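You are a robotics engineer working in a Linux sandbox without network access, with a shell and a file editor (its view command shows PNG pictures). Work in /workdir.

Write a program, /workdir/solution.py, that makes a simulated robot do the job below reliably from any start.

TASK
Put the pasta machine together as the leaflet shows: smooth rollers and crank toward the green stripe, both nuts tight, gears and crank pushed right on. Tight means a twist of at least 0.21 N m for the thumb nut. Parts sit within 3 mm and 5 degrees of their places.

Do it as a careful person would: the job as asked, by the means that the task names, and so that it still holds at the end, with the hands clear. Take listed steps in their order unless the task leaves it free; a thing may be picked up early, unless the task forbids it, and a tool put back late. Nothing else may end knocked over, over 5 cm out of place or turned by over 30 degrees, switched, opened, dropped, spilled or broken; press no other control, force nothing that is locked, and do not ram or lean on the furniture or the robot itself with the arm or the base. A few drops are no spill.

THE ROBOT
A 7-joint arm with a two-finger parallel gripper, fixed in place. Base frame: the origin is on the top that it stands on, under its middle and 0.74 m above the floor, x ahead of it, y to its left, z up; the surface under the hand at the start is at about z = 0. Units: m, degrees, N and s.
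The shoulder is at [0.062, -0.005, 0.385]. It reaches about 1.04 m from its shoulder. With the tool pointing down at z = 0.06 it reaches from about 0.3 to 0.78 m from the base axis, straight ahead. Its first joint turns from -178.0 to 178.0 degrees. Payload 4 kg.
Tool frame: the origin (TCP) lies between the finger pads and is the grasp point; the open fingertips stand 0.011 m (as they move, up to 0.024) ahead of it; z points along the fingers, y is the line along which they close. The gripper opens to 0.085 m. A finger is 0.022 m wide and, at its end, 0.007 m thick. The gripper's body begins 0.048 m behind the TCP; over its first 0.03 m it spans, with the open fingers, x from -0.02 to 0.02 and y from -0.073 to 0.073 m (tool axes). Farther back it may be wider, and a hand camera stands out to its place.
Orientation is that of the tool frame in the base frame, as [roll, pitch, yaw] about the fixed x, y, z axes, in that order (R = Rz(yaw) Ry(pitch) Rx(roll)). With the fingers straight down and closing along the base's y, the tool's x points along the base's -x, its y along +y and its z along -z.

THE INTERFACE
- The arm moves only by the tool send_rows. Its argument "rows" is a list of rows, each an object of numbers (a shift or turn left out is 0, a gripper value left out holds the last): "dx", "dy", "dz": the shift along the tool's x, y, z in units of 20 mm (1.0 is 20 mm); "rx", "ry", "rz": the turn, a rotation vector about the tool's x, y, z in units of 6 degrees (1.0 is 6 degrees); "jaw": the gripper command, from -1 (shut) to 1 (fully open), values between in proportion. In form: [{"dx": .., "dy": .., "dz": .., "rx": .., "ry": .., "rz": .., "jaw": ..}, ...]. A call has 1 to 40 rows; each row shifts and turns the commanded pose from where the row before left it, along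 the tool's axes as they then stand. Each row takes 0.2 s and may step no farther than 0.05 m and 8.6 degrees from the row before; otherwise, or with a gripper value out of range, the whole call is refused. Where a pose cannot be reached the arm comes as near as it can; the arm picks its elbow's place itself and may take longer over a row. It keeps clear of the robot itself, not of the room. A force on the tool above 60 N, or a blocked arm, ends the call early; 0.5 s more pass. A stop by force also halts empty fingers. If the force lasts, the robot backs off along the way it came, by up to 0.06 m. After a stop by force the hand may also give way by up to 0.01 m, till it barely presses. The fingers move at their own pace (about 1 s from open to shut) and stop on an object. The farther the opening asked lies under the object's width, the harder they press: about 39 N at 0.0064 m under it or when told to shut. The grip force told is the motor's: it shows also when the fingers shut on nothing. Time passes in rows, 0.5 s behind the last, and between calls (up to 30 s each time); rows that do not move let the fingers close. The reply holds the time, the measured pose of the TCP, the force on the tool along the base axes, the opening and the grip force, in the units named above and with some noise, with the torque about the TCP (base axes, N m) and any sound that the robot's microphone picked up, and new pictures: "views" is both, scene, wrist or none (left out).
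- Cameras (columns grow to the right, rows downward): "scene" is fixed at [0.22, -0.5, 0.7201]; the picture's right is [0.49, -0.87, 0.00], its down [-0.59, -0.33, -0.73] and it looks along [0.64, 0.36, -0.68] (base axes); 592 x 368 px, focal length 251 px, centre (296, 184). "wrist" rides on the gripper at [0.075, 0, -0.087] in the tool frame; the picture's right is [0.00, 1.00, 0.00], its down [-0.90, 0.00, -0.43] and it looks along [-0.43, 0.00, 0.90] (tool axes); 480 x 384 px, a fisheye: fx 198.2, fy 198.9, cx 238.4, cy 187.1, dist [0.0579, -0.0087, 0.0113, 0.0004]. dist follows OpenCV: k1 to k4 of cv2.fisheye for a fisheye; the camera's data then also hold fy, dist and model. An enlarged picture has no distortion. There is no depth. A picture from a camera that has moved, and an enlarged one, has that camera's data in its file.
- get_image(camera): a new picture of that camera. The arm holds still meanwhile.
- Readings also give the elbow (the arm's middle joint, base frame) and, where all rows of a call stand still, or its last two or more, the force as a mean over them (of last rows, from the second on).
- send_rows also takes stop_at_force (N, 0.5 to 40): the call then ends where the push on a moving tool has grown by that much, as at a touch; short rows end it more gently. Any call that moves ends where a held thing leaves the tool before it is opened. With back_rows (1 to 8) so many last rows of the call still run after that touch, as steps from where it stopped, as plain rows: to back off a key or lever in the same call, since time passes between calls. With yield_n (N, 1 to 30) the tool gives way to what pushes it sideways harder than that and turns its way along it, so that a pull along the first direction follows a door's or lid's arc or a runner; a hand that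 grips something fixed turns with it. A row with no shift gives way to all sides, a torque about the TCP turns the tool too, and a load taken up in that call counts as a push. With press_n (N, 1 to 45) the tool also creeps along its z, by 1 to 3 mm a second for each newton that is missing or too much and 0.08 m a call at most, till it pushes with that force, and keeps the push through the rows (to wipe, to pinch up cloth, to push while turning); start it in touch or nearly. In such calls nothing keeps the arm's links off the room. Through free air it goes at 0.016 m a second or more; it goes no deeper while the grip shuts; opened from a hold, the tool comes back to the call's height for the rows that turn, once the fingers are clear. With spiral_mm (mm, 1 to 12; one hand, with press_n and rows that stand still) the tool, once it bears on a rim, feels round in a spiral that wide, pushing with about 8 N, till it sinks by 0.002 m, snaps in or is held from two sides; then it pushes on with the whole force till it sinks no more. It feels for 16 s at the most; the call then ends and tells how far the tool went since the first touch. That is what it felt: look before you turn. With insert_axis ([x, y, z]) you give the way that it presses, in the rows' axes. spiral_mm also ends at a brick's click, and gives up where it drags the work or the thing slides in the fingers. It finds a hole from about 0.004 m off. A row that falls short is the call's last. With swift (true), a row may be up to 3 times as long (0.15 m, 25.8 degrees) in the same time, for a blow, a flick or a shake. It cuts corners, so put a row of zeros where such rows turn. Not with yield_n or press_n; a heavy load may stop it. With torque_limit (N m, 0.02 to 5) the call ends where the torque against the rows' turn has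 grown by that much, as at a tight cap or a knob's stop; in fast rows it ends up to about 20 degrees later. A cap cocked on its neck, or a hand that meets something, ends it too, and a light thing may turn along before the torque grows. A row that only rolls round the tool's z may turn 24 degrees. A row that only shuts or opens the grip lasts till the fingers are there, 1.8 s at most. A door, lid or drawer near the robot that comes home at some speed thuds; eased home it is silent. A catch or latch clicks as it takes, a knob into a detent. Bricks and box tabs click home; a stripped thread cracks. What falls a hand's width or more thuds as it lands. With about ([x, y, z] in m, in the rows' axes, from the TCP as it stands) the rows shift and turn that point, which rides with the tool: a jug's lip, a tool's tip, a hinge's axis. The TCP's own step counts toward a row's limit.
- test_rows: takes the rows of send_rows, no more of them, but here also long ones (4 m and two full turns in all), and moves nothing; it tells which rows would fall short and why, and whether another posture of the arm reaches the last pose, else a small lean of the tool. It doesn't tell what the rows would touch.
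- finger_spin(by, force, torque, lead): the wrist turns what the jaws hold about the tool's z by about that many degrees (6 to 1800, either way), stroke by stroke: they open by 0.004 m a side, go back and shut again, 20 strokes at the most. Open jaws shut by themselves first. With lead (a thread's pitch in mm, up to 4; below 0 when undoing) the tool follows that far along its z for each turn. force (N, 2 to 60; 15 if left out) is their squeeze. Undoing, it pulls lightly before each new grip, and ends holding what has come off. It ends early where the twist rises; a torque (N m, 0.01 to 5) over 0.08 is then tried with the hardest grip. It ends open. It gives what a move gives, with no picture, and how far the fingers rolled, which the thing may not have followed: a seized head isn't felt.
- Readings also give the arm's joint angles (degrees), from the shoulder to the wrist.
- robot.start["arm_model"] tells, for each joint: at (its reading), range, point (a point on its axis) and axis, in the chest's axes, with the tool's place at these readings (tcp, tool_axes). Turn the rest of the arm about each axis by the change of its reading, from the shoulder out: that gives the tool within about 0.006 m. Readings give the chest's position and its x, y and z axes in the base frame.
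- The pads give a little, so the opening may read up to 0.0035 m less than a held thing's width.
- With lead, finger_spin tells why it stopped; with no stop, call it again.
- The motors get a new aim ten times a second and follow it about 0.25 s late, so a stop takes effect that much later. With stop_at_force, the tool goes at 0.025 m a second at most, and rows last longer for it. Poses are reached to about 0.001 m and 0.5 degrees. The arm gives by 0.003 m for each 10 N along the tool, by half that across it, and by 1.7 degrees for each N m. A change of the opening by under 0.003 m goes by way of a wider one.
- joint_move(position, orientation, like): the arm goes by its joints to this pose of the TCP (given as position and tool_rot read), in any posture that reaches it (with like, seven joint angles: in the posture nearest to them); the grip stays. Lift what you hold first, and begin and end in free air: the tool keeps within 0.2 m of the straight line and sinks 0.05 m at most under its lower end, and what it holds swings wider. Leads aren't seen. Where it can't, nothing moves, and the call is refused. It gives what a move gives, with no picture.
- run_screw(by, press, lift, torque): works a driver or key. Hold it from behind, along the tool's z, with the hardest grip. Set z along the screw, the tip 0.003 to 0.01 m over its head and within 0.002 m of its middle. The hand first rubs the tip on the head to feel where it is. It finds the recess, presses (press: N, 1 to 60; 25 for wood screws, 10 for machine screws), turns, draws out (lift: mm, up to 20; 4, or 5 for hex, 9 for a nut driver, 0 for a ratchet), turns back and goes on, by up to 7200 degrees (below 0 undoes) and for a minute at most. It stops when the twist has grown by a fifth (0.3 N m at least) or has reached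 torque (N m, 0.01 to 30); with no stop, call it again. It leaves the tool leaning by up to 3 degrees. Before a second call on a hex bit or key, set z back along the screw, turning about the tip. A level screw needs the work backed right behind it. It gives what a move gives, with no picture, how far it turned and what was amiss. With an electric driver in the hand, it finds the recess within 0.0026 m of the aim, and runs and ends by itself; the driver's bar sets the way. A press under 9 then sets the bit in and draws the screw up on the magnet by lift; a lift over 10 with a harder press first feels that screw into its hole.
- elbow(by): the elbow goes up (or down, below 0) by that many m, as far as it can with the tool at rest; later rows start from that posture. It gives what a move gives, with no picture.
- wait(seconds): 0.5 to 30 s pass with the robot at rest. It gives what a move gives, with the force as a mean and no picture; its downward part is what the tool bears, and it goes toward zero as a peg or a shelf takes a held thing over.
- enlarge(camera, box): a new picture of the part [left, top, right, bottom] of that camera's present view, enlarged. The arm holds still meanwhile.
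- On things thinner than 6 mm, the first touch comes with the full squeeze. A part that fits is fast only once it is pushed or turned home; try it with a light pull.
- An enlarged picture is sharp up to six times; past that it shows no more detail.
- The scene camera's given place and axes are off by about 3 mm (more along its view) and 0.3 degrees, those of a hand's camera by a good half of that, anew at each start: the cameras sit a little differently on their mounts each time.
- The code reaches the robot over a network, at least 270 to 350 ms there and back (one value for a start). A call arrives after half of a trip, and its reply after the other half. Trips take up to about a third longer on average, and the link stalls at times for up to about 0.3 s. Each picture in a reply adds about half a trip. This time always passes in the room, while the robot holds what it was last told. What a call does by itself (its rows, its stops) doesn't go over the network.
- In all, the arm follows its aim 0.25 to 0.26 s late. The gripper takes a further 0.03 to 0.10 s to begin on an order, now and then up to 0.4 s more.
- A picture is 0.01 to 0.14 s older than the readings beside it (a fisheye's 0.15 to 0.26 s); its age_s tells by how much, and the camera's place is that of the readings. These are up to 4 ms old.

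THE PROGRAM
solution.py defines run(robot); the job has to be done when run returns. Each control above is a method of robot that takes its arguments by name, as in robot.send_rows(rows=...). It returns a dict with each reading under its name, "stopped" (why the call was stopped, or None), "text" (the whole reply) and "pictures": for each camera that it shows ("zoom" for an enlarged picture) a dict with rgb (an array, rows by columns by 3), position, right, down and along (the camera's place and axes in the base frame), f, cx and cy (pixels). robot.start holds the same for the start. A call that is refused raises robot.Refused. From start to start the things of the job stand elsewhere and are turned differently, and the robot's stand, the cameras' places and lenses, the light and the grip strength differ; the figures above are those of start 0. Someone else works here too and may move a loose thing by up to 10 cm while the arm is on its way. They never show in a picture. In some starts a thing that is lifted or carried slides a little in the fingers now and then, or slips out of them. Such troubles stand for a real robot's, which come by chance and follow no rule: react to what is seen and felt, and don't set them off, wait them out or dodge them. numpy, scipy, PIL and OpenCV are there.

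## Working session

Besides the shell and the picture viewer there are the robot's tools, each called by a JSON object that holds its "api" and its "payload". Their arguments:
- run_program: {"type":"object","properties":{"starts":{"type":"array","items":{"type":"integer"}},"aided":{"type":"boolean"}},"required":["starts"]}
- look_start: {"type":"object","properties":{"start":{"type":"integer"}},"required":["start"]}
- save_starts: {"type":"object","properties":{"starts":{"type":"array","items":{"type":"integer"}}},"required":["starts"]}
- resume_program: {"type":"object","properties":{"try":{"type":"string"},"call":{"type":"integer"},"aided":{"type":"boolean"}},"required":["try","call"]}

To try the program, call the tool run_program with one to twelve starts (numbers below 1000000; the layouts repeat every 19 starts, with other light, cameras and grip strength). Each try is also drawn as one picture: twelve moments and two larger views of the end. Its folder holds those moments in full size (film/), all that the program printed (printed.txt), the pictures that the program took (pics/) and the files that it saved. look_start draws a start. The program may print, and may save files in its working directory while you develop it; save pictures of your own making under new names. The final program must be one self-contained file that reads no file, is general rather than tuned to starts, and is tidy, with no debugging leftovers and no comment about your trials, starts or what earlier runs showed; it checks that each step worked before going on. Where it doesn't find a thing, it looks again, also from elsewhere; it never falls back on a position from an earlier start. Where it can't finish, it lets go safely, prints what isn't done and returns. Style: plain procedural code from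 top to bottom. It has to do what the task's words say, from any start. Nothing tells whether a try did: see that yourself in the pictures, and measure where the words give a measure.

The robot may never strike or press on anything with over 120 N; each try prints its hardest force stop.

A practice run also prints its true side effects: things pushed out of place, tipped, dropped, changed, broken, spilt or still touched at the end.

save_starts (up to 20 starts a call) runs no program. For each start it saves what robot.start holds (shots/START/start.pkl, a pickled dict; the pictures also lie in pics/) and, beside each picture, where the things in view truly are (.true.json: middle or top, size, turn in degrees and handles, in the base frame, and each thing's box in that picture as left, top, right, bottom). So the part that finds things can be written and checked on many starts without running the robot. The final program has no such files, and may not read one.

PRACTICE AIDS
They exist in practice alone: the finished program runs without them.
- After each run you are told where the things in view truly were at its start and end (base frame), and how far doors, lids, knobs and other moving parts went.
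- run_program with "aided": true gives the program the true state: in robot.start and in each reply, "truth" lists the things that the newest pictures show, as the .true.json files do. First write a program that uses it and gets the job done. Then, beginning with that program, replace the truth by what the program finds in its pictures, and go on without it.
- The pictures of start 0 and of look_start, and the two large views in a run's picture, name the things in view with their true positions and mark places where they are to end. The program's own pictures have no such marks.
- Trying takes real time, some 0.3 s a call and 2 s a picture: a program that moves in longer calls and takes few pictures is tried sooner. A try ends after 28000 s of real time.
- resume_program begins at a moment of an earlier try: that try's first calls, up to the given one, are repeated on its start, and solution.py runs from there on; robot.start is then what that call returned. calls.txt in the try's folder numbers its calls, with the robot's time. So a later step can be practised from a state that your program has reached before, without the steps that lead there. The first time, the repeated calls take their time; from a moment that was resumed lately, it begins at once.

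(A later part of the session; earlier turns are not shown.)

{"api": "run_program", "payload": {"starts": [200,201,202,203,204,205,206,207,208,209,210,211]}}

```text
start 200: the program ran to its end; ended at 1788 s after 452 calls; force stops 3, the hardest at 86 N; side effects: pm roller0 is still touched; pm gear0 is still touched; pm tie is still touched; picture: runs/032_start200/film.png
truly, at the start (base frame, m): side frame middle [0.356, 0.107, 0.062], turned 51.0 degrees; bearing bar middle [0.351, -0.009, 0.011], turned -126.0 degrees; side frame middle [0.608, 0.319, 0.062], turned 32.0 degrees; bearing bar middle [0.632, 0.391, 0.011], turned 40.0 degrees; pasta chute middle [0.199, 0.095, 0.031], turned -100.0 degrees; smooth roller middle [0.494, -0.185, 0.012], turned -48.0 degrees; roller gear middle [0.598, 0.0, 0.007], turned -95.0 degrees; smooth roller middle [0.45, -0.134, 0.012], turned -52.0 degrees; roller gear middle [0.653, 0.012, 0.007], turned -38.0 degrees; grooved roller middle [0.811, 0.343, 0.012], turned -36.0 degrees; roller gear middle [0.691, 0.055, 0.007], turned 70.0 degrees; grooved roller middle [0.833, 0.213, 0.012], turned -51.0 degrees; roller gear middle [0.743, 0.076, 0.007], turned 135.0 degrees; tie bar middle [0.601, 0.07, 0.005], turned 46.0 degrees; roller crank middle [0.709, 0.487, 0.01], turned 44.0 degrees; thumb nut middle [0.466, -0.016, 0.007], turned 13.0 degrees
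truly, at the end (base frame, m): side frame middle [0.488, 0.107, 0.072], turned 46.0 degrees; bearing bar middle [0.488, 0.107, 0.132], turned -134.0 degrees; side frame middle [0.599, 0.223, 0.072], turned -134.0 degrees; bearing bar middle [0.598, 0.223, 0.132], turned -134.0 degrees; pasta chute middle [0.544, 0.166, 0.041], turned -134.0 degrees; smooth roller middle [0.559, 0.149, 0.115], turned -43.0 degrees; roller gear middle [0.521, -0.053, 0.088], turned 147.0 degrees; smooth roller middle [0.578, 0.133, 0.115], turned -43.0 degrees; roller gear middle [0.653, 0.012, 0.007], turned -38.0 degrees; grooved roller middle [0.51, 0.198, 0.115], turned 136.0 degrees; roller gear middle [0.691, 0.055, 0.007], turned 70.0 degrees; grooved roller middle [0.528, 0.18, 0.115], turned 136.0 degrees; roller gear middle [0.743, 0.076, 0.007], turned 135.0 degrees; tie bar middle [0.543, 0.166, 0.148], turned 46.0 degrees; roller crank middle [0.709, 0.487, 0.01], turned 44.0 degrees; thumb nut middle [0.488, 0.108, 0.16], turned 16.0 degrees
mishap gear1 T the hand was stopped on its way: stopped in row 20: the forc gear
mishap gear1 T the hand was stopped on its way: stopped in row 20: the forc gear
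TROUBLE gear1 Trouble('the hand was stopped on its way: stopped in row 21: the force on the tool passed its limit at 86 N (the readings are from after the stop); the commanded pose is now the measured one')

start 201: the program ran to its end; ended at 1551 s after 507 calls; force stops 3, the hardest at 88 N; side effects: pm nut0 is still touched; pm gear1 is still touched; picture: runs/032_start201/film.png
truly, at the start (base frame, m): side frame middle [0.408, -0.075, 0.062], turned 46.0 degrees; bearing bar middle [0.388, 0.139, 0.011], turned -2.0 degrees; side frame middle [0.668, 0.203, 0.062], turned 48.0 degrees; bearing bar middle [0.696, 0.313, 0.011], turned -133.0 degrees; pasta chute middle [0.241, -0.088, 0.031], turned 61.0 degrees; smooth roller middle [0.496, -0.234, 0.012], turned -54.0 degrees; roller gear middle [0.618, -0.113, 0.007], turned -79.0 degrees; smooth roller middle [0.436, -0.199, 0.012], turned -44.0 degrees; roller gear middle [0.544, -0.086, 0.007], turned 7.0 degrees; grooved roller middle [0.875, 0.162, 0.012], turned -55.0 degrees; roller gear middle [0.763, 0.076, 0.007], turned 35.0 degrees; grooved roller middle [0.822, 0.196, 0.012], turned -45.0 degrees; roller gear middle [0.691, -0.038, 0.007], turned 13.0 degrees; tie bar middle [0.641, 0.014, 0.005], turned 38.0 degrees; roller crank middle [0.737, 0.392, 0.01], turned 16.0 degrees; thumb nut middle [0.459, -0.039, 0.007], turned 50.0 degrees
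truly, at the end (base frame, m): side frame middle [0.483, 0.04, 0.072], turned 45.0 degrees; bearing bar middle [0.484, 0.041, 0.132], turned -136.0 degrees; side frame middle [0.598, 0.152, 0.072], turned 45.0 degrees; bearing bar middle [0.598, 0.153, 0.132], turned -136.0 degrees; pasta chute middle [0.541, 0.097, 0.041], turned 45.0 degrees; smooth roller middle [0.556, 0.081, 0.115], turned -46.0 degrees; roller gear middle [0.618, -0.113, 0.007], turned -79.0 degrees; smooth roller middle [0.574, 0.063, 0.115], turned 135.0 degrees; roller gear middle [0.507, -0.116, 0.127], turned -107.0 degrees; grooved roller middle [0.509, 0.13, 0.115], turned 134.0 degrees; roller gear middle [0.763, 0.076, 0.007], turned 35.0 degrees; grooved roller middle [0.526, 0.112, 0.115], turned -46.0 degrees; tie bar middle [0.54, 0.096, 0.148], turned 45.0 degrees; roller crank middle [0.737, 0.392, 0.01], turned 16.0 degrees; thumb nut middle [0.484, 0.04, 0.16], turned 32.0 degrees; thumb nut middle [0.598, 0.152, 0.16], turned 75.0 degrees
mishap chute D  chute
mishap gear1 T the hand was stopped on its way: stopped in row 17: the forc gear
mishap gear1 T the hand was stopped on its way: stopped in row 19: the forc gear
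TROUBLE gear1 Trouble('the hand was stopped on its way: stopped in row 18: the force on the tool passed its limit at 66 N (the readings are from after the stop); the commanded pose is now the measured one')

start 202: the program ran to its end; ended at 3379 s after 1178 calls; force stops 0; side effects: none; picture: runs/032_start202/film.png
truly, at the start (base frame, m): side frame middle [0.41, 0.009, 0.062], turned 58.0 degrees; bearing bar middle [0.344, -0.001, 0.011], turned 46.0 degrees; side frame middle [0.579, 0.295, 0.062], turned 44.0 degrees; bearing bar middle [0.646, 0.304, 0.011], turned 52.0 degrees; pasta chute middle [0.233, -0.056, 0.031], turned -27.0 degrees; smooth roller middle [0.464, -0.274, 0.012], turned -47.0 degrees; roller gear middle [0.597, -0.136, 0.007], turned 41.0 degrees; smooth roller middle [0.389, -0.2, 0.012], turned -35.0 degrees; roller gear middle [0.645, -0.077, 0.007], turned 155.0 degrees; grooved roller middle [0.848, 0.133, 0.012], turned -43.0 degrees; roller gear middle [0.656, -0.016, 0.007], turned 99.0 degrees; grooved roller middle [0.837, 0.203, 0.012], turned -40.0 degrees; roller gear middle [0.748, -0.032, 0.007], turned 91.0 degrees; tie bar middle [0.625, 0.033, 0.005], turned 46.0 degrees; roller crank middle [0.678, 0.416, 0.01], turned 62.0 degrees; thumb nut middle [0.539, -0.109, 0.007], turned 20.0 degrees
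truly, at the end (base frame, m): side frame middle [0.485, 0.038, 0.072], turned 45.0 degrees; bearing bar middle [0.484, 0.038, 0.132], turned 45.0 degrees; side frame middle [0.599, 0.152, 0.072], turned -135.0 degrees; bearing bar middle [0.306, -0.422, 0.008], turned -4.0 degrees; pasta chute middle [0.541, 0.094, 0.041], turned -135.0 degrees; smooth roller middle [0.556, 0.079, 0.115], turned -45.0 degrees; roller gear middle [0.597, -0.136, 0.007], turned 41.0 degrees; smooth roller middle [0.575, 0.061, 0.115], turned 135.0 degrees; roller gear middle [0.645, -0.077, 0.007], turned 155.0 degrees; grooved roller middle [0.525, 0.11, 0.115], turned 135.0 degrees; roller gear middle [0.656, -0.016, 0.007], turned 99.0 degrees; grooved roller middle [0.509, 0.128, 0.115], turned -45.0 degrees; roller gear middle [0.748, -0.032, 0.007], turned 91.0 degrees; tie bar middle [0.471, 0.223, 0.005], turned 45.0 degrees; roller crank middle [0.676, 0.421, 0.01], turned 71.0 degrees; thumb nut middle [0.539, -0.109, 0.007], turned 20.0 degrees
mishap frame2 D  frame
mishap frame2 D  frame
mishap bar2 T it could not be taken None
mishap bar2 D  bar
mishap bar2 T it could not be taken None
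TROUBLE bar2 Dropped('it slipped from the fingers')

start 203: the program ran to its end; ended at 1781 s after 621 calls; force stops 3, the hardest at 91 N; side effects: pm bar1 is still touched; pm gear2 is still touched; picture: runs/032_start203/film.png
truly, at the start (base frame, m): side frame middle [0.624, 0.069, 0.062], turned -178.0 degrees; bearing bar middle [0.707, 0.15, 0.011], turned 176.0 degrees; side frame middle [0.271, 0.082, 0.062], turned -178.0 degrees; bearing bar middle [0.501, -0.033, 0.011], turned 113.0 degrees; pasta chute middle [0.806, -0.028, 0.031], turned -57.0 degrees; smooth roller middle [0.753, 0.311, 0.012], turned 94.0 degrees; roller gear middle [0.522, 0.314, 0.007], turned 170.0 degrees; smooth roller middle [0.716, 0.25, 0.012], turned 92.0 degrees; roller gear middle [0.588, 0.299, 0.007], turned -177.0 degrees; grooved roller middle [0.133, 0.306, 0.012], turned 90.0 degrees; roller gear middle [0.442, 0.277, 0.007], turned -179.0 degrees; grooved roller middle [0.19, 0.245, 0.012], turned 92.0 degrees; roller gear middle [0.357, 0.288, 0.007], turned 176.0 degrees; tie bar middle [0.467, 0.233, 0.005], turned 178.0 degrees; roller crank middle [0.182, 0.1, 0.01], turned 179.0 degrees; thumb nut middle [0.621, 0.17, 0.007], turned 99.0 degrees
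truly, at the end (base frame, m): side frame middle [0.531, 0.113, 0.072], turned 179.0 degrees; bearing bar middle [0.372, 0.114, 0.132], turned -2.0 degrees; side frame middle [0.371, 0.114, 0.072], turned 179.0 degrees; bearing bar middle [0.531, 0.112, 0.132], turned -1.0 degrees; pasta chute middle [0.453, 0.114, 0.041], turned 179.0 degrees; smooth roller middle [0.452, 0.136, 0.115], turned 89.0 degrees; smooth roller middle [0.452, 0.16, 0.115], turned 89.0 degrees; roller gear middle [0.547, 0.159, 0.114], turned 89.0 degrees; grooved roller middle [0.451, 0.067, 0.115], turned -91.0 degrees; roller gear middle [0.478, 0.274, 0.112], turned 17.0 degrees; grooved roller middle [0.45, 0.092, 0.115], turned 89.0 degrees; roller gear middle [0.357, 0.288, 0.007], turned 176.0 degrees; tie bar middle [0.45, 0.114, 0.148], turned 179.0 degrees; roller crank middle [0.182, 0.1, 0.01], turned 179.0 degrees; thumb nut middle [0.531, 0.112, 0.16], turned 80.0 degrees; thumb nut middle [0.371, 0.115, 0.16], turned -92.0 degrees
doubt chute
mishap roller4 D  grooved
mishap gear3 T the hand was stopped on its way: stopped in row 33: the forc gear
mishap gear3 T the hand was stopped on its way: stopped in row 33: the forc gear
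TROUBLE gear3 Trouble('the hand was stopped on its way: stopped in row 34: the force on the tool passed its limit at 88 N (the readings are from after the stop); the commanded pose is now the measured one')

start 204: the program ran to its end; ended at 1624 s after 525 calls; force stops 3, the hardest at 99 N; side effects: pm gear1 is still touched; pm bar1 is still touched; picture: runs/032_start204/film.png
truly, at the start (base frame, m): side frame middle [0.627, -0.229, 0.062], turned 142.0 degrees; bearing bar middle [0.666, -0.28, 0.011], turned 133.0 degrees; side frame middle [0.403, -0.01, 0.062], turned 127.0 degrees; bearing bar middle [0.375, 0.066, 0.011], turned 126.0 degrees; pasta chute middle [0.8, -0.368, 0.031], turned -81.0 degrees; smooth roller middle [0.901, -0.197, 0.012], turned 45.0 degrees; roller gear middle [0.739, -0.093, 0.007], turned 129.0 degrees; smooth roller middle [0.832, -0.211, 0.012], turned 45.0 degrees; roller gear middle [0.706, -0.037, 0.007], turned -107.0 degrees; grooved roller middle [0.469, 0.274, 0.012], turned 52.0 degrees; roller gear middle [0.679, 0.021, 0.007], turned 172.0 degrees; grooved roller middle [0.42, 0.212, 0.012], turned 46.0 degrees; roller gear middle [0.614, 0.079, 0.007], turned -124.0 degrees; tie bar middle [0.629, -0.026, 0.005], turned 136.0 degrees; roller crank middle [0.269, 0.133, 0.01], turned 171.0 degrees; thumb nut middle [0.726, -0.175, 0.007], turned 138.0 degrees
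truly, at the end (base frame, m): side frame middle [0.598, -0.152, 0.072], turned 136.0 degrees; bearing bar middle [0.597, -0.152, 0.132], turned 135.0 degrees; side frame middle [0.483, -0.039, 0.072], turned -44.0 degrees; bearing bar middle [0.484, -0.039, 0.132], turned -45.0 degrees; pasta chute middle [0.54, -0.096, 0.041], turned 136.0 degrees; smooth roller middle [0.557, -0.08, 0.115], turned -134.0 degrees; roller gear middle [0.399, 0.274, 0.007], turned 129.0 degrees; smooth roller middle [0.574, -0.063, 0.115], turned -134.0 degrees; roller gear middle [0.503, 0.141, 0.08], turned 86.0 degrees; grooved roller middle [0.508, -0.129, 0.115], turned 45.0 degrees; roller gear middle [0.679, 0.021, 0.007], turned 172.0 degrees; grooved roller middle [0.526, -0.112, 0.115], turned -134.0 degrees; roller gear middle [0.614, 0.079, 0.007], turned -124.0 degrees; tie bar middle [0.54, -0.097, 0.148], turned 135.0 degrees; roller crank middle [0.269, 0.133, 0.01], turned 171.0 degrees; thumb nut middle [0.483, -0.039, 0.16], turned -48.0 degrees
doubt chute
mishap gear1 T the hand was stopped on its way: stopped in row 6: the force gear
mishap gear1 T the hand was stopped on its way: stopped in row 8: the force gear
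TROUBLE gear1 Trouble('the hand was stopped on its way: stopped in row 38: the force on the tool passed its limit at 60 N (the readings are from after the stop); the commanded pose is now the measured one')

start 205: the program ran to its end; ended at 2144 s after 717 calls; force stops 3, the hardest at 79 N; side effects: pm nut1 is still touched; pm gear1 is still touched; picture: runs/032_start205/film.png
truly, at the start (base frame, m): side frame middle [0.615, -0.222, 0.062], turned 135.0 degrees; bearing bar middle [0.605, -0.358, 0.011], turned -130.0 degrees; side frame middle [0.338, -0.003, 0.062], turned 135.0 degrees; bearing bar middle [0.208, 0.178, 0.011], turned 3.0 degrees; pasta chute middle [0.776, -0.389, 0.031], turned 140.0 degrees; smooth roller middle [0.846, -0.15, 0.012], turned 46.0 degrees; roller gear middle [0.719, 0.023, 0.007], turned 84.0 degrees; smooth roller middle [0.787, -0.173, 0.012], turned 44.0 degrees; roller gear middle [0.529, 0.129, 0.007], turned 52.0 degrees; grooved roller middle [0.431, 0.278, 0.012], turned 51.0 degrees; roller gear middle [0.648, 0.054, 0.007], turned 121.0 degrees; grooved roller middle [0.405, 0.221, 0.012], turned 45.0 degrees; roller gear middle [0.569, 0.102, 0.007], turned -13.0 degrees; tie bar middle [0.639, -0.007, 0.005], turned 141.0 degrees; roller crank middle [0.284, 0.072, 0.01], turned 106.0 degrees; thumb nut middle [0.678, -0.149, 0.007], turned 159.0 degrees
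truly, at the end (base frame, m): side frame middle [0.582, -0.146, 0.072], turned 114.0 degrees; bearing bar middle [0.582, -0.147, 0.132], turned -66.0 degrees; side frame middle [0.518, 0.001, 0.072], turned 113.0 degrees; bearing bar middle [0.518, 0.001, 0.132], turned 114.0 degrees; pasta chute middle [0.549, -0.073, 0.041], turned 114.0 degrees; smooth roller middle [0.569, -0.063, 0.115], turned 24.0 degrees; roller gear middle [0.632, -0.143, 0.114], turned 24.0 degrees; smooth roller middle [0.594, -0.055, 0.115], turned -156.0 degrees; roller gear middle [0.515, 0.135, 0.135], turned -102.0 degrees; grooved roller middle [0.507, -0.093, 0.115], turned 24.0 degrees; roller gear middle [0.608, -0.152, 0.114], turned -156.0 degrees; grooved roller middle [0.529, -0.082, 0.115], turned -156.0 degrees; roller gear middle [0.568, -0.169, 0.114], turned 24.0 degrees; tie bar middle [0.55, -0.074, 0.148], turned 114.0 degrees; roller crank middle [0.284, 0.072, 0.01], turned 106.0 degrees; thumb nut middle [0.581, -0.147, 0.16], turned 124.0 degrees
doubt chute
mishap gear1 T the hand was stopped on its way: it met something gear
mishap gear4 T the hand was stopped on its way: stopped in row 31: the forc gear
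mishap gear4 T the hand was stopped on its way: stopped in row 30: the forc gear
TROUBLE gear4 Trouble('the hand was stopped on its way: stopped in row 30: the force on the tool passed its limit at 76 N (the readings are from after the stop); the commanded pose is now the measured one')

start 206: the program ran to its end; ended at 1478 s after 456 calls; force stops 3, the hardest at 60 N; side effects: pm gear1 is still touched; picture: runs/032_start206/film.png
truly, at the start (base frame, m): side frame middle [0.617, -0.278, 0.062], turned 135.0 degrees; bearing bar middle [0.759, -0.298, 0.011], turned 31.0 degrees; side frame middle [0.396, -0.007, 0.062], turned 135.0 degrees; bearing bar middle [0.377, 0.048, 0.011], turned 147.0 degrees; pasta chute middle [0.717, -0.417, 0.031], turned 157.0 degrees; smooth roller middle [0.892, -0.166, 0.012], turned 53.0 degrees; roller gear middle [0.789, -0.041, 0.007], turned 76.0 degrees; smooth roller middle [0.849, -0.224, 0.012], turned 51.0 degrees; roller gear middle [0.632, -0.001, 0.007], turned 57.0 degrees; grooved roller middle [0.46, 0.265, 0.012], turned 47.0 degrees; roller gear middle [0.706, 0.02, 0.007], turned -73.0 degrees; grooved roller middle [0.44, 0.186, 0.012], turned 45.0 degrees; roller gear middle [0.636, 0.086, 0.007], turned -116.0 degrees; tie bar middle [0.459, -0.205, 0.005], turned 134.0 degrees; roller crank middle [0.302, 0.16, 0.01], turned 125.0 degrees; thumb nut middle [0.669, -0.191, 0.007], turned 160.0 degrees
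truly, at the end (base frame, m): side frame middle [0.596, -0.152, 0.072], turned 136.0 degrees; bearing bar middle [0.596, -0.152, 0.132], turned -43.0 degrees; side frame middle [0.481, -0.04, 0.072], turned 136.0 degrees; bearing bar middle [0.481, -0.04, 0.132], turned 136.0 degrees; pasta chute middle [0.539, -0.095, 0.041], turned -45.0 degrees; smooth roller middle [0.554, -0.08, 0.115], turned 46.0 degrees; roller gear middle [0.789, -0.041, 0.007], turned 76.0 degrees; smooth roller middle [0.572, -0.063, 0.115], turned 46.0 degrees; roller gear middle [0.499, 0.143, 0.075], turned -91.0 degrees; grooved roller middle [0.507, -0.13, 0.115], turned 46.0 degrees; roller gear middle [0.706, 0.02, 0.007], turned -73.0 degrees; grooved roller middle [0.523, -0.111, 0.115], turned 46.0 degrees; roller gear middle [0.636, 0.086, 0.007], turned -116.0 degrees; tie bar middle [0.54, -0.097, 0.148], turned -45.0 degrees; roller crank middle [0.302, 0.16, 0.01], turned 125.0 degrees; thumb nut middle [0.483, -0.04, 0.16], turned 141.0 degrees
mishap gear1 T the hand was stopped on its way: stopped in row 35: the forc gear
mishap gear1 T the hand was stopped on its way: stopped in row 35: the forc gear
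TROUBLE gear1 Trouble('the hand was stopped on its way: stopped in row 34: the force on the tool passed its limit at 60 N (the readings are from after the stop); the commanded pose is now the measured one')

start 207: the program ran to its end; ended at 2725 s after 1028 calls; force stops 0; side effects: none; picture: runs/032_start207/film.png
truly, at the start (base frame, m): side frame middle [0.36, 0.05, 0.062], turned 41.0 degrees; bearing bar middle [0.359, -0.129, 0.011], turned 138.0 degrees; side frame middle [0.59, 0.262, 0.062], turned 44.0 degrees; bearing bar middle [0.711, 0.309, 0.011], turned 38.0 degrees; pasta chute middle [0.267, -0.039, 0.031], turned 92.0 degrees; smooth roller middle [0.488, -0.247, 0.012], turned -50.0 degrees; roller gear middle [0.602, -0.098, 0.007], turned -108.0 degrees; smooth roller middle [0.389, -0.168, 0.012], turned -44.0 degrees; roller gear middle [0.683, -0.077, 0.007], turned 31.0 degrees; grooved roller middle [0.899, 0.196, 0.012], turned -44.0 degrees; roller gear middle [0.714, -0.007, 0.007], turned 46.0 degrees; grooved roller middle [0.825, 0.232, 0.012], turned -28.0 degrees; roller gear middle [0.781, 0.025, 0.007], turned 30.0 degrees; tie bar middle [0.619, 0.018, 0.005], turned 43.0 degrees; roller crank middle [0.802, 0.358, 0.01], turned 40.0 degrees; thumb nut middle [0.496, -0.062, 0.007], turned 71.0 degrees
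truly, at the end (base frame, m): side frame middle [0.484, 0.038, 0.072], turned 45.0 degrees; bearing bar middle [0.484, 0.039, 0.132], turned 45.0 degrees; side frame middle [0.598, 0.153, 0.072], turned 45.0 degrees; bearing bar middle [0.47, -0.178, 0.008], turned 107.0 degrees; pasta chute middle [0.54, 0.094, 0.041], turned 46.0 degrees; smooth roller middle [0.557, 0.08, 0.115], turned -45.0 degrees; roller gear middle [0.602, -0.098, 0.007], turned -108.0 degrees; smooth roller middle [0.573, 0.062, 0.115], turned 135.0 degrees; roller gear middle [0.683, -0.077, 0.007], turned 31.0 degrees; grooved roller middle [0.509, 0.129, 0.115], turned 135.0 degrees; roller gear middle [0.714, -0.007, 0.007], turned 46.0 degrees; grooved roller middle [0.524, 0.111, 0.115], turned 135.0 degrees; roller gear middle [0.781, 0.025, 0.007], turned 30.0 degrees; tie bar middle [0.469, 0.221, 0.005], turned 45.0 degrees; roller crank middle [0.802, 0.358, 0.01], turned 40.0 degrees; thumb nut middle [0.496, -0.062, 0.007], turned 71.0 degrees
mishap bar2 D  bar
mishap bar2 T it could not be taken None
mishap bar2 D  bar
TROUBLE bar2 Trouble('it could not be taken')

start 208: the program ran to its end; ended at 1744 s after 533 calls; force stops 3, the hardest at 60 N; side effects: pm gear1 is still touched; pm roller1 is still touched; picture: runs/032_start208/film.png
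truly, at the start (base frame, m): side frame middle [0.37, 0.057, 0.062], turned 46.0 degrees; bearing bar middle [0.346, -0.031, 0.011], turned 65.0 degrees; side frame middle [0.652, 0.24, 0.062], turned 48.0 degrees; bearing bar middle [0.662, 0.291, 0.011], turned 43.0 degrees; pasta chute middle [0.191, -0.095, 0.031], turned 89.0 degrees; smooth roller middle [0.464, -0.225, 0.012], turned -45.0 degrees; roller gear middle [0.565, -0.128, 0.007], turned 32.0 degrees; smooth roller middle [0.427, -0.19, 0.012], turned -44.0 degrees; roller gear middle [0.481, -0.05, 0.007], turned 17.0 degrees; grooved roller middle [0.907, 0.178, 0.012], turned -40.0 degrees; roller gear middle [0.706, -0.048, 0.007], turned 47.0 degrees; grooved roller middle [0.834, 0.244, 0.012], turned -32.0 degrees; roller gear middle [0.725, 0.038, 0.007], turned 134.0 degrees; tie bar middle [0.606, -0.008, 0.005], turned 54.0 degrees; roller crank middle [0.745, 0.336, 0.01], turned 14.0 degrees; thumb nut middle [0.441, -0.104, 0.007], turned 54.0 degrees
truly, at the end (base frame, m): side frame middle [0.484, 0.039, 0.072], turned 45.0 degrees; bearing bar middle [0.483, 0.039, 0.132], turned 45.0 degrees; side frame middle [0.598, 0.152, 0.072], turned 45.0 degrees; bearing bar middle [0.597, 0.151, 0.132], turned 45.0 degrees; pasta chute middle [0.54, 0.095, 0.041], turned 45.0 degrees; smooth roller middle [0.557, 0.08, 0.115], turned -45.0 degrees; roller gear middle [0.565, -0.128, 0.007], turned 32.0 degrees; roller gear middle [0.485, -0.188, 0.055], turned -134.0 degrees; grooved roller middle [0.508, 0.129, 0.115], turned 135.0 degrees; roller gear middle [0.706, -0.048, 0.007], turned 47.0 degrees; grooved roller middle [0.526, 0.111, 0.115], turned 135.0 degrees; roller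 gear middle [0.725, 0.038, 0.007], turned 134.0 degrees; tie bar middle [0.541, 0.097, 0.148], turned -135.0 degrees; roller crank middle [0.745, 0.336, 0.01], turned 14.0 degrees; thumb nut middle [0.484, 0.04, 0.16], turned 55.0 degrees; machine foot middle [0.541, 0.096, 0.085], turned 45.0 degrees
mishap tie D  tie
mishap tie D  tie
mishap gear1 T the hand was stopped on its way: stopped in row 15: the forc gear
mishap gear1 T the hand was stopped on its way: stopped in row 15: the forc gear
TROUBLE gear1 Trouble('the hand was stopped on its way: stopped in row 15: the force on the tool passed its limit at 60 N (the readings are from after the stop); the commanded pose is now the measured one')

start 209: the program ran to its end; ended at 1770 s after 601 calls; force stops 3, the hardest at 77 N; side effects: pm roller1 is still touched; pm gear3 is still touched; picture: runs/032_start209/film.png
truly, at the start (base frame, m): side frame middle [0.541, -0.247, 0.062], turned 133.0 degrees; bearing bar middle [0.672, -0.331, 0.011], turned -124.0 degrees; side frame middle [0.328, 0.035, 0.062], turned 137.0 degrees; bearing bar middle [0.274, 0.179, 0.011], turned -110.0 degrees; pasta chute middle [0.722, -0.501, 0.031], turned -138.0 degrees; smooth roller middle [0.817, -0.187, 0.012], turned 40.0 degrees; roller gear middle [0.723, -0.055, 0.007], turned 157.0 degrees; smooth roller middle [0.751, -0.196, 0.012], turned 45.0 degrees; roller gear middle [0.622, -0.158, 0.007], turned 155.0 degrees; grooved roller middle [0.443, 0.241, 0.012], turned 43.0 degrees; roller gear middle [0.622, 0.033, 0.007], turned 154.0 degrees; grooved roller middle [0.377, 0.222, 0.012], turned 43.0 degrees; roller gear middle [0.571, 0.075, 0.007], turned -110.0 degrees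; tie bar middle [0.829, -0.128, 0.005], turned 133.0 degrees; roller crank middle [0.234, 0.058, 0.01], turned 143.0 degrees; thumb nut middle [0.64, -0.058, 0.007], turned -130.0 degrees
truly, at the end (base frame, m): side frame middle [0.527, -0.153, 0.072], turned -45.0 degrees; bearing bar middle [0.526, -0.153, 0.132], turned -45.0 degrees; side frame middle [0.414, -0.039, 0.072], turned 135.0 degrees; bearing bar middle [0.414, -0.04, 0.132], turned -45.0 degrees; pasta chute middle [0.47, -0.096, 0.041], turned -45.0 degrees; smooth roller middle [0.485, -0.08, 0.115], turned -135.0 degrees; roller gear middle [0.553, -0.148, 0.114], turned -135.0 degrees; smooth roller middle [0.504, -0.063, 0.115], turned 45.0 degrees; roller gear middle [0.572, -0.132, 0.114], turned 45.0 degrees; grooved roller middle [0.438, -0.13, 0.115], turned 44.0 degrees; roller gear middle [0.521, -0.179, 0.114], turned -135.0 degrees; grooved roller middle [0.455, -0.112, 0.115], turned -135.0 degrees; roller gear middle [0.52, 0.085, 0.097], turned 136.0 degrees; tie bar middle [0.47, -0.096, 0.148], turned -45.0 degrees; roller crank middle [0.234, 0.058, 0.01], turned 143.0 degrees; thumb nut middle [0.527, -0.152, 0.16], turned -148.0 degrees
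mishap gear4 D  gear
mishap gear4 T the hand was stopped on its way: stopped in row 21: the forc gear
mishap gear4 T the hand was stopped on its way: stopped in row 22: the forc gear
TROUBLE gear4 Trouble('the hand was stopped on its way: stopped in row 23: the force on the tool passed its limit at 74 N (the readings are from after the stop); the commanded pose is now the measured one')

start 210: the program ran to its end; ended at 2140 s after 733 calls; force stops 3, the hardest at 69 N; side effects: none; picture: runs/032_start210/film.png
truly, at the start (base frame, m): side frame middle [0.362, -0.025, 0.062], turned 40.0 degrees; bearing bar middle [0.223, -0.021, 0.011], turned 34.0 degrees; side frame middle [0.542, 0.233, 0.062], turned 39.0 degrees; bearing bar middle [0.557, 0.366, 0.011], turned 98.0 degrees; pasta chute middle [0.172, -0.173, 0.031], turned -97.0 degrees; smooth roller middle [0.398, -0.271, 0.012], turned -49.0 degrees; roller gear middle [0.562, -0.117, 0.007], turned -143.0 degrees; smooth roller middle [0.402, -0.166, 0.012], turned -40.0 degrees; roller gear middle [0.606, -0.063, 0.007], turned 18.0 degrees; grooved roller middle [0.813, 0.134, 0.012], turned -39.0 degrees; roller gear middle [0.667, 0.123, 0.007], turned 18.0 degrees; grooved roller middle [0.732, 0.257, 0.012], turned -49.0 degrees; roller gear middle [0.629, 0.006, 0.007], turned -108.0 degrees; tie bar middle [0.565, 0.038, 0.005], turned 50.0 degrees; roller crank middle [0.696, 0.33, 0.01], turned 45.0 degrees; thumb nut middle [0.329, -0.145, 0.007], turned 50.0 degrees
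truly, at the end (base frame, m): side frame middle [0.418, 0.036, 0.072], turned 46.0 degrees; bearing bar middle [0.417, 0.036, 0.132], turned 46.0 degrees; bearing bar middle [0.528, 0.153, 0.132], turned 46.0 degrees; pasta chute middle [0.473, 0.095, 0.041], turned 46.0 degrees; smooth roller middle [0.489, 0.08, 0.115], turned -43.0 degrees; roller gear middle [0.441, -0.008, 0.114], turned 137.0 degrees; smooth roller middle [0.507, 0.062, 0.115], turned -43.0 degrees; roller gear middle [0.402, -0.21, 0.007], turned 15.0 degrees; grooved roller middle [0.439, 0.127, 0.115], turned -43.0 degrees; roller gear middle [0.667, 0.123, 0.007], turned 18.0 degrees; grooved roller middle [0.458, 0.11, 0.115], turned 137.0 degrees; roller gear middle [0.629, 0.006, 0.007], turned -108.0 degrees; tie bar middle [0.474, 0.096, 0.148], turned 47.0 degrees; roller crank middle [0.696, 0.33, 0.01], turned 45.0 degrees; thumb nut middle [0.418, 0.037, 0.16], turned 12.0 degrees; machine foot middle [0.473, 0.095, 0.085], turned 46.0 degrees
mishap frame2 D  frame
mishap frame2 D  frame
mishap nut1 D  nut
mishap gear1 T the hand was stopped on its way: stopped in row 16: the forc gear
mishap gear2 D  gear
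mishap gear2 T the hand was stopped on its way: stopped in row 40: the forc gear
mishap gear2 T the hand was stopped on its way: stopped in row 12: the forc gear
TROUBLE gear2 Dropped('it slipped from the fingers')

start 211: the program ran to its end; ended at 1388 s after 452 calls; force stops 2, the hardest at 60 N; side effects: pm gear0 is still touched; pm roller0 is still touched; picture: runs/032_start211/film.png
truly, at the start (base frame, m): side frame middle [0.354, 0.046, 0.062], turned 38.0 degrees; bearing bar middle [0.311, 0.005, 0.011], turned 38.0 degrees; side frame middle [0.612, 0.26, 0.062], turned 34.0 degrees; bearing bar middle [0.641, 0.349, 0.011], turned 67.0 degrees; pasta chute middle [0.286, -0.161, 0.031], turned -153.0 degrees; smooth roller middle [0.494, -0.214, 0.012], turned -40.0 degrees; roller gear middle [0.518, -0.073, 0.007], turned 50.0 degrees; smooth roller middle [0.409, -0.208, 0.012], turned -43.0 degrees; roller gear middle [0.638, -0.107, 0.007], turned 55.0 degrees; grooved roller middle [0.885, 0.175, 0.012], turned -43.0 degrees; roller gear middle [0.656, -0.047, 0.007], turned 53.0 degrees; grooved roller middle [0.83, 0.25, 0.012], turned -64.0 degrees; roller gear middle [0.742, 0.099, 0.007], turned -104.0 degrees; tie bar middle [0.645, -0.001, 0.005], turned 45.0 degrees; roller crank middle [0.769, 0.357, 0.01], turned 41.0 degrees; thumb nut middle [0.458, -0.045, 0.007], turned 60.0 degrees
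truly, at the end (base frame, m): side frame middle [0.476, 0.041, 0.072], turned 42.0 degrees; bearing bar middle [0.476, 0.042, 0.132], turned -138.0 degrees; side frame middle [0.595, 0.149, 0.072], turned -138.0 degrees; bearing bar middle [0.595, 0.149, 0.132], turned 42.0 degrees; pasta chute middle [0.535, 0.096, 0.041], turned 42.0 degrees; smooth roller middle [0.567, 0.061, 0.115], turned -48.0 degrees; roller gear middle [0.506, -0.141, 0.063], turned -99.0 degrees; smooth roller middle [0.551, 0.08, 0.115], turned -48.0 degrees; roller gear middle [0.638, -0.107, 0.007], turned 55.0 degrees; grooved roller middle [0.504, 0.13, 0.115], turned 132.0 degrees; roller gear middle [0.656, -0.047, 0.007], turned 53.0 degrees; grooved roller middle [0.521, 0.113, 0.115], turned 132.0 degrees; roller gear middle [0.742, 0.099, 0.007], turned -104.0 degrees; tie bar middle [0.535, 0.096, 0.148], turned 42.0 degrees; thumb nut middle [0.476, 0.042, 0.16], turned 37.0 degrees; thumb nut middle [0.595, 0.149, 0.16], turned -68.0 degrees
mishap gear1 T the hand was stopped on its way: it met something gear
mishap gear1 T the hand was stopped on its way: stopped in row 11: the forc gear
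TROUBLE gear1 Trouble('the hand was stopped on its way: stopped in row 12: the force on the tool passed its limit at 60 N (the readings are from after the stop); the commanded pose is now the measured one')
```

```bash
cd /workdir && cat lg.sh && W=230 ./lg.sh 032_start206 gear1 | head -40; W=230 ./lg.sh 032_start200 gear1 | head -30
```

```text
#!/bin/bash
# lg.sh RUN [from-mark] : log without routine motion lines
f=$(ls -d runs/$1* | tail -1)/log.txt
sed -n "/MARK ${2:-}/,\$p" $f | grep -v "^   still" | awk '/^    #/ { if ($0 ~ /stopped|went|refus|spiral|click|thud|sound|crack|fell|slid/) print; next } {print}' | cut -c1-${W:-230}
== MARK gear1 call 290 real 1780
plan gear (1.5 -131.5 0.0 | 0.0 0.0 0.0) None
stand ('(7.6 -13.2 25.6 | 0.0 -50.0 120.0)', '(200.0 -140.0 0.0 | 0.0 0.0 -30.0)')
  close gear (0.6 -0.1 0.0 | 0.0 0.0 0.0) 0.87
    #299 t1088 (177.4 -134.6 89.2 | 0.3 -46.0 -29.5) F [-1.6  1.1  0.6] M [0.05 0.08 0.03] g24.1/34 q -3 62 12 90 -56 69 -23 stops so far: 1, the hardest at 60 N stopped in row 35: the force on the tool passed its limit at 60 N (t
MISHAP Trouble('the hand was stopped on its way: stopped in row 35: the force on the tool passed its limit at 60 N (the readings are from after the stop); the commanded pose is now the measured one') gear
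    #303 t1101 (9.8 -144.6 25.2 | -0.1 -50.2 120.0) F [-0.8  0.1  0.8] M [ 0.    0.   -0.02] g24.1/34 q 23 88 10 36 30 89 45 stops so far: 1, the hardest at 60 N stopped in row 13: FORCE
    found gear (1.8 -129.9 -0.2 | 2.1 -0.0 45.1) share 0.86 merit 0.64
    found gear (2.8 -130.2 -0.2 | -1.2 -1.8 45.3) share 0.86 merit 0.67
    found gear (1.9 -129.6 -0.1 | 0.6 2.8 -52.1) share 0.85 merit 0.65
    found gear (1.9 -130.6 -0.2 | 0.2 1.1 52.3) share 0.87 merit 0.68
    found gear (2.3 -130.5 -0.2 | -1.0 -0.6 -65.3) share 0.61 merit 0.66
    found gear (2.2 -130.4 -0.2 | -1.2 0.4 -38.1) share 0.62 merit 0.66
    found gear (2.7 -130.5 -0.2 | -0.7 -0.5 -5.0) share 0.61 merit 0.74
    found gear (1.8 -132.1 0.2 | 7.5 3.2 133.2) share 0.48 merit 0.65
  FOUND gear False (2.7 -130.4 0.0 | 0.0 0.0 -5.0)
cal (540.0 -95.8 0.0 | 0.0 0.0 135.1) 0.646481178396072 [ 1.0013 -1.8893  0.1294] [ 0.3104  0.0577 -0.0069]
plan gear (1.5 -130.8 0.0 | 0.0 0.0 0.1) None
stand ('(7.6 -13.2 25.6 | 0.0 -50.0 120.0)', '(199.9 -140.3 0.0 | 0.0 0.0 -29.9)')
  close gear (1.0 -0.8 0.0 | 0.0 0.0 0.0) 0.88
    #376 t1280 (171.5 -135.2 77.9 | 1.0 -44.4 -30.0) F [-0.3  0.6  0.7] M [ 0.03 -0.    0.05] g24.1/34 q -8 63 2 89 -48 62 -29 stops so far: 2, the hardest at 60 N stopped in row 35: the force on the tool passed its limit at 60 N 
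MISHAP Trouble('the hand was stopped on its way: stopped in row 35: the force on the tool passed its limit at 60 N (the readings are from after the stop); the commanded pose is now the measured one') gear
    #380 t1294 (9.6 -144.3 24.8 | -0.3 -49.9 120.2) F [-0.1  0.5  0.5] M [ 0.05  0.01 -0.01] g24.1/34 q 21 88 2 36 37 90 43 stops so far: 2, the hardest at 60 N stopped in row 12: FORCE
    found gear (1.2 -131.0 0.2 | 0.4 -0.8 167.7) share 0.89 merit 0.68
    found gear (1.6 -130.6 0.3 | -0.2 -0.9 71.2) share 0.88 merit 0.69
    found gear (1.9 -131.0 0.3 | -0.6 1.6 155.5) share 0.88 merit 0.68
    found gear (1.8 -131.0 0.3 | -1.2 -0.1 75.6) share 0.89 merit 0.66
    found gear (1.8 -131.2 -0.0 | 0.1 0.2 -49.9) share 0.86 merit 0.64
    found gear (1.7 -131.2 -0.0 | 0.5 0.0 62.0) share 0.83 merit 0.69
    found gear (1.7 -131.2 -0.0 | -0.1 0.5 -30.2) share 0.84 merit 0.68
    found gear (1.7 -131.1 -0.0 | 0.6 -0.3 60.5) share 0.84 merit 0.69
  FOUND gear False (1.8 -131.1 0.0 | 0.0 0.0 60.5)
cal (539.9 -95.6 0.0 | 0.0 0.0 135.1) 0.9685362517099864 [ 1.5717 -2.6318  0.2131] [ 0.0659 -0.0239 -0.006 ]
plan gear (1.6 -130.4 0.0 | 0.0 0.0 0.1) None
stand ('(7.6 -13.2 25.6 | 0.0 -50.0 120.0)', '(199.8 -140.2 0.0 | 0.0 0.0 -29.9)')
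  close gear (0.5 -0.9 0.0 | 0.0 0.0 0.0) 0.86
    #453 t1474 (182.0 -132.4 94.5 | 1.2 -48.0 -28.9) F [0.1 0.3 0.6] M [-0.01  0.01 -0.02] g23.8/34 q -5 63 9 89 -53 70 -24 stops so far: 3, the hardest at 60 N stopped in row 34: the force on the tool passed its limit at 60 N (th
TROUBLE Traceback (most recent call last):
  File "solution.py", line 2553, in run
    step()
== MARK gear1 call 282 real 2184
plan gear (-76.2 -157.3 0.0 | 0.0 0.0 0.0) None
stand ('(-15.3 0.0 25.6 | 0.0 -50.0 0.0)', '(-180.0 -140.0 0.0 | 0.0 0.0 -120.0)')
  close gear (0.7 -0.4 0.0 | 0.0 0.0 0.0) 0.87
    #292 t1350 (-172.3 -129.1 135.9 | 0.3 -48.8 -120.2) F [ 2.1  3.1 -3.9] M [-0.4   0.24  0.01] g24.2/21 q 18 53 -9 110 72 60 18 stops so far: 1, the hardest at 60 N stopped in row 20: the force on the tool passed its limit at 60
MISHAP Trouble('the hand was stopped on its way: stopped in row 20: the force on the tool passed its limit at 60 N (the readings are from after the stop); the commanded pose is now the measured one') gear
    #297 t1369 (-91.1 -157.9 26.3 | 0.1 -49.7 -0.1) F [ 0.2 -0.2  1.2] M [ 0.02 -0.02  0.01] g24.2/21 q -27 68 -1 110 -107 49 -2 stops so far: 1, the hardest at 60 N stopped in row 12: FORCE
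    found gear (-76.7 -158.0 0.9 | 1.1 0.8 -100.0) share 0.90 merit 0.72
    found gear (-76.9 -157.8 0.9 | -0.2 -1.2 75.0) share 0.90 merit 0.71
    found gear (-77.3 -158.1 0.9 | 0.8 -0.2 79.6) share 0.90 merit 0.73
    found gear (-77.1 -158.1 0.8 | -0.0 -0.3 175.2) share 0.88 merit 0.66
    found gear (-77.0 -158.1 14.8 | -179.7 0.2 35.9) share 0.88 merit 0.70
    found gear (-77.1 -158.1 0.8 | -0.0 -0.4 179.7) share 0.87 merit 0.65
    found gear (-77.1 -158.1 0.8 | 0.1 -0.4 166.2) share 0.87 merit 0.66
  FOUND gear False (-77.0 -158.1 0.0 | 0.0 0.0 35.9)
cal (540.9 166.3 0.0 | 0.0 0.0 44.8) 0.9312602291325696 [ 0.4251  0.7206 -0.9152] [ 0.1094 -0.1485 -0.0694]
plan gear (-76.5 -158.5 0.0 | 0.0 0.0 0.2) None
stand ('(-15.3 0.0 25.6 | 0.0 -50.0 0.0)', '(-179.9 -140.9 0.0 | 0.0 0.0 -119.8)')
  close gear (-0.9 -0.3 0.0 | 0.0 0.0 0.0) 0.93
    #370 t1563 (-172.0 -127.2 136.2 | 0.3 -49.9 -120.3) F [-0.5  0.4  2.2] M [ 0.06 -0.16  0.06] g24.1/21 q 30 53 7 110 63 50 23 stops so far: 2, the hardest at 60 N stopped in row 20: the force on the tool passed its limit at 60 
MISHAP Trouble('the hand was stopped on its way: stopped in row 20: the force on the tool passed its limit at 60 N (the readings are from after the stop); the commanded pose is now the measured one') gear
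    #375 t1582 (-92.0 -159.4 26.3 | 0.0 -50.1 -0.0) F [0.2 0.1 1.7] M [ 0.   -0.01 -0.05] g24.1/21 q -17 69 13 110 -110 61 -7 stops so far: 2, the hardest at 60 N stopped in row 13: FORCE
    found gear (-77.1 -159.2 -0.5 | 0.8 -0.4 106.3) share 0.87 merit 0.69
    found gear (-77.0 -159.5 -0.5 | 0.9 0.8 101.6) share 0.88 merit 0.72
    found gear (-76.7 -159.4 -0.5 | 0.4 0.7 151.6) share 0.88 merit 0.67
    found gear (-76.6 -159.1 -0.3 | 0.2 -0.2 112.5) share 0.86 merit 0.72
    found gear (-76.6 -159.1 -0.3 | -0.2 -0.1 -104.0) share 0.86 merit 0.68
    found gear (-76.6 -159.1 -0.3 | -0.1 -0.3 -173.4) share 0.86 merit 0.64
    found gear (-76.6 -159.1 -0.3 | -0.2 0.2 -67.5) share 0.87 merit 0.68
  FOUND gear False (-76.6 -159.1 0.0 | 0.0 0.0 112.5)
```

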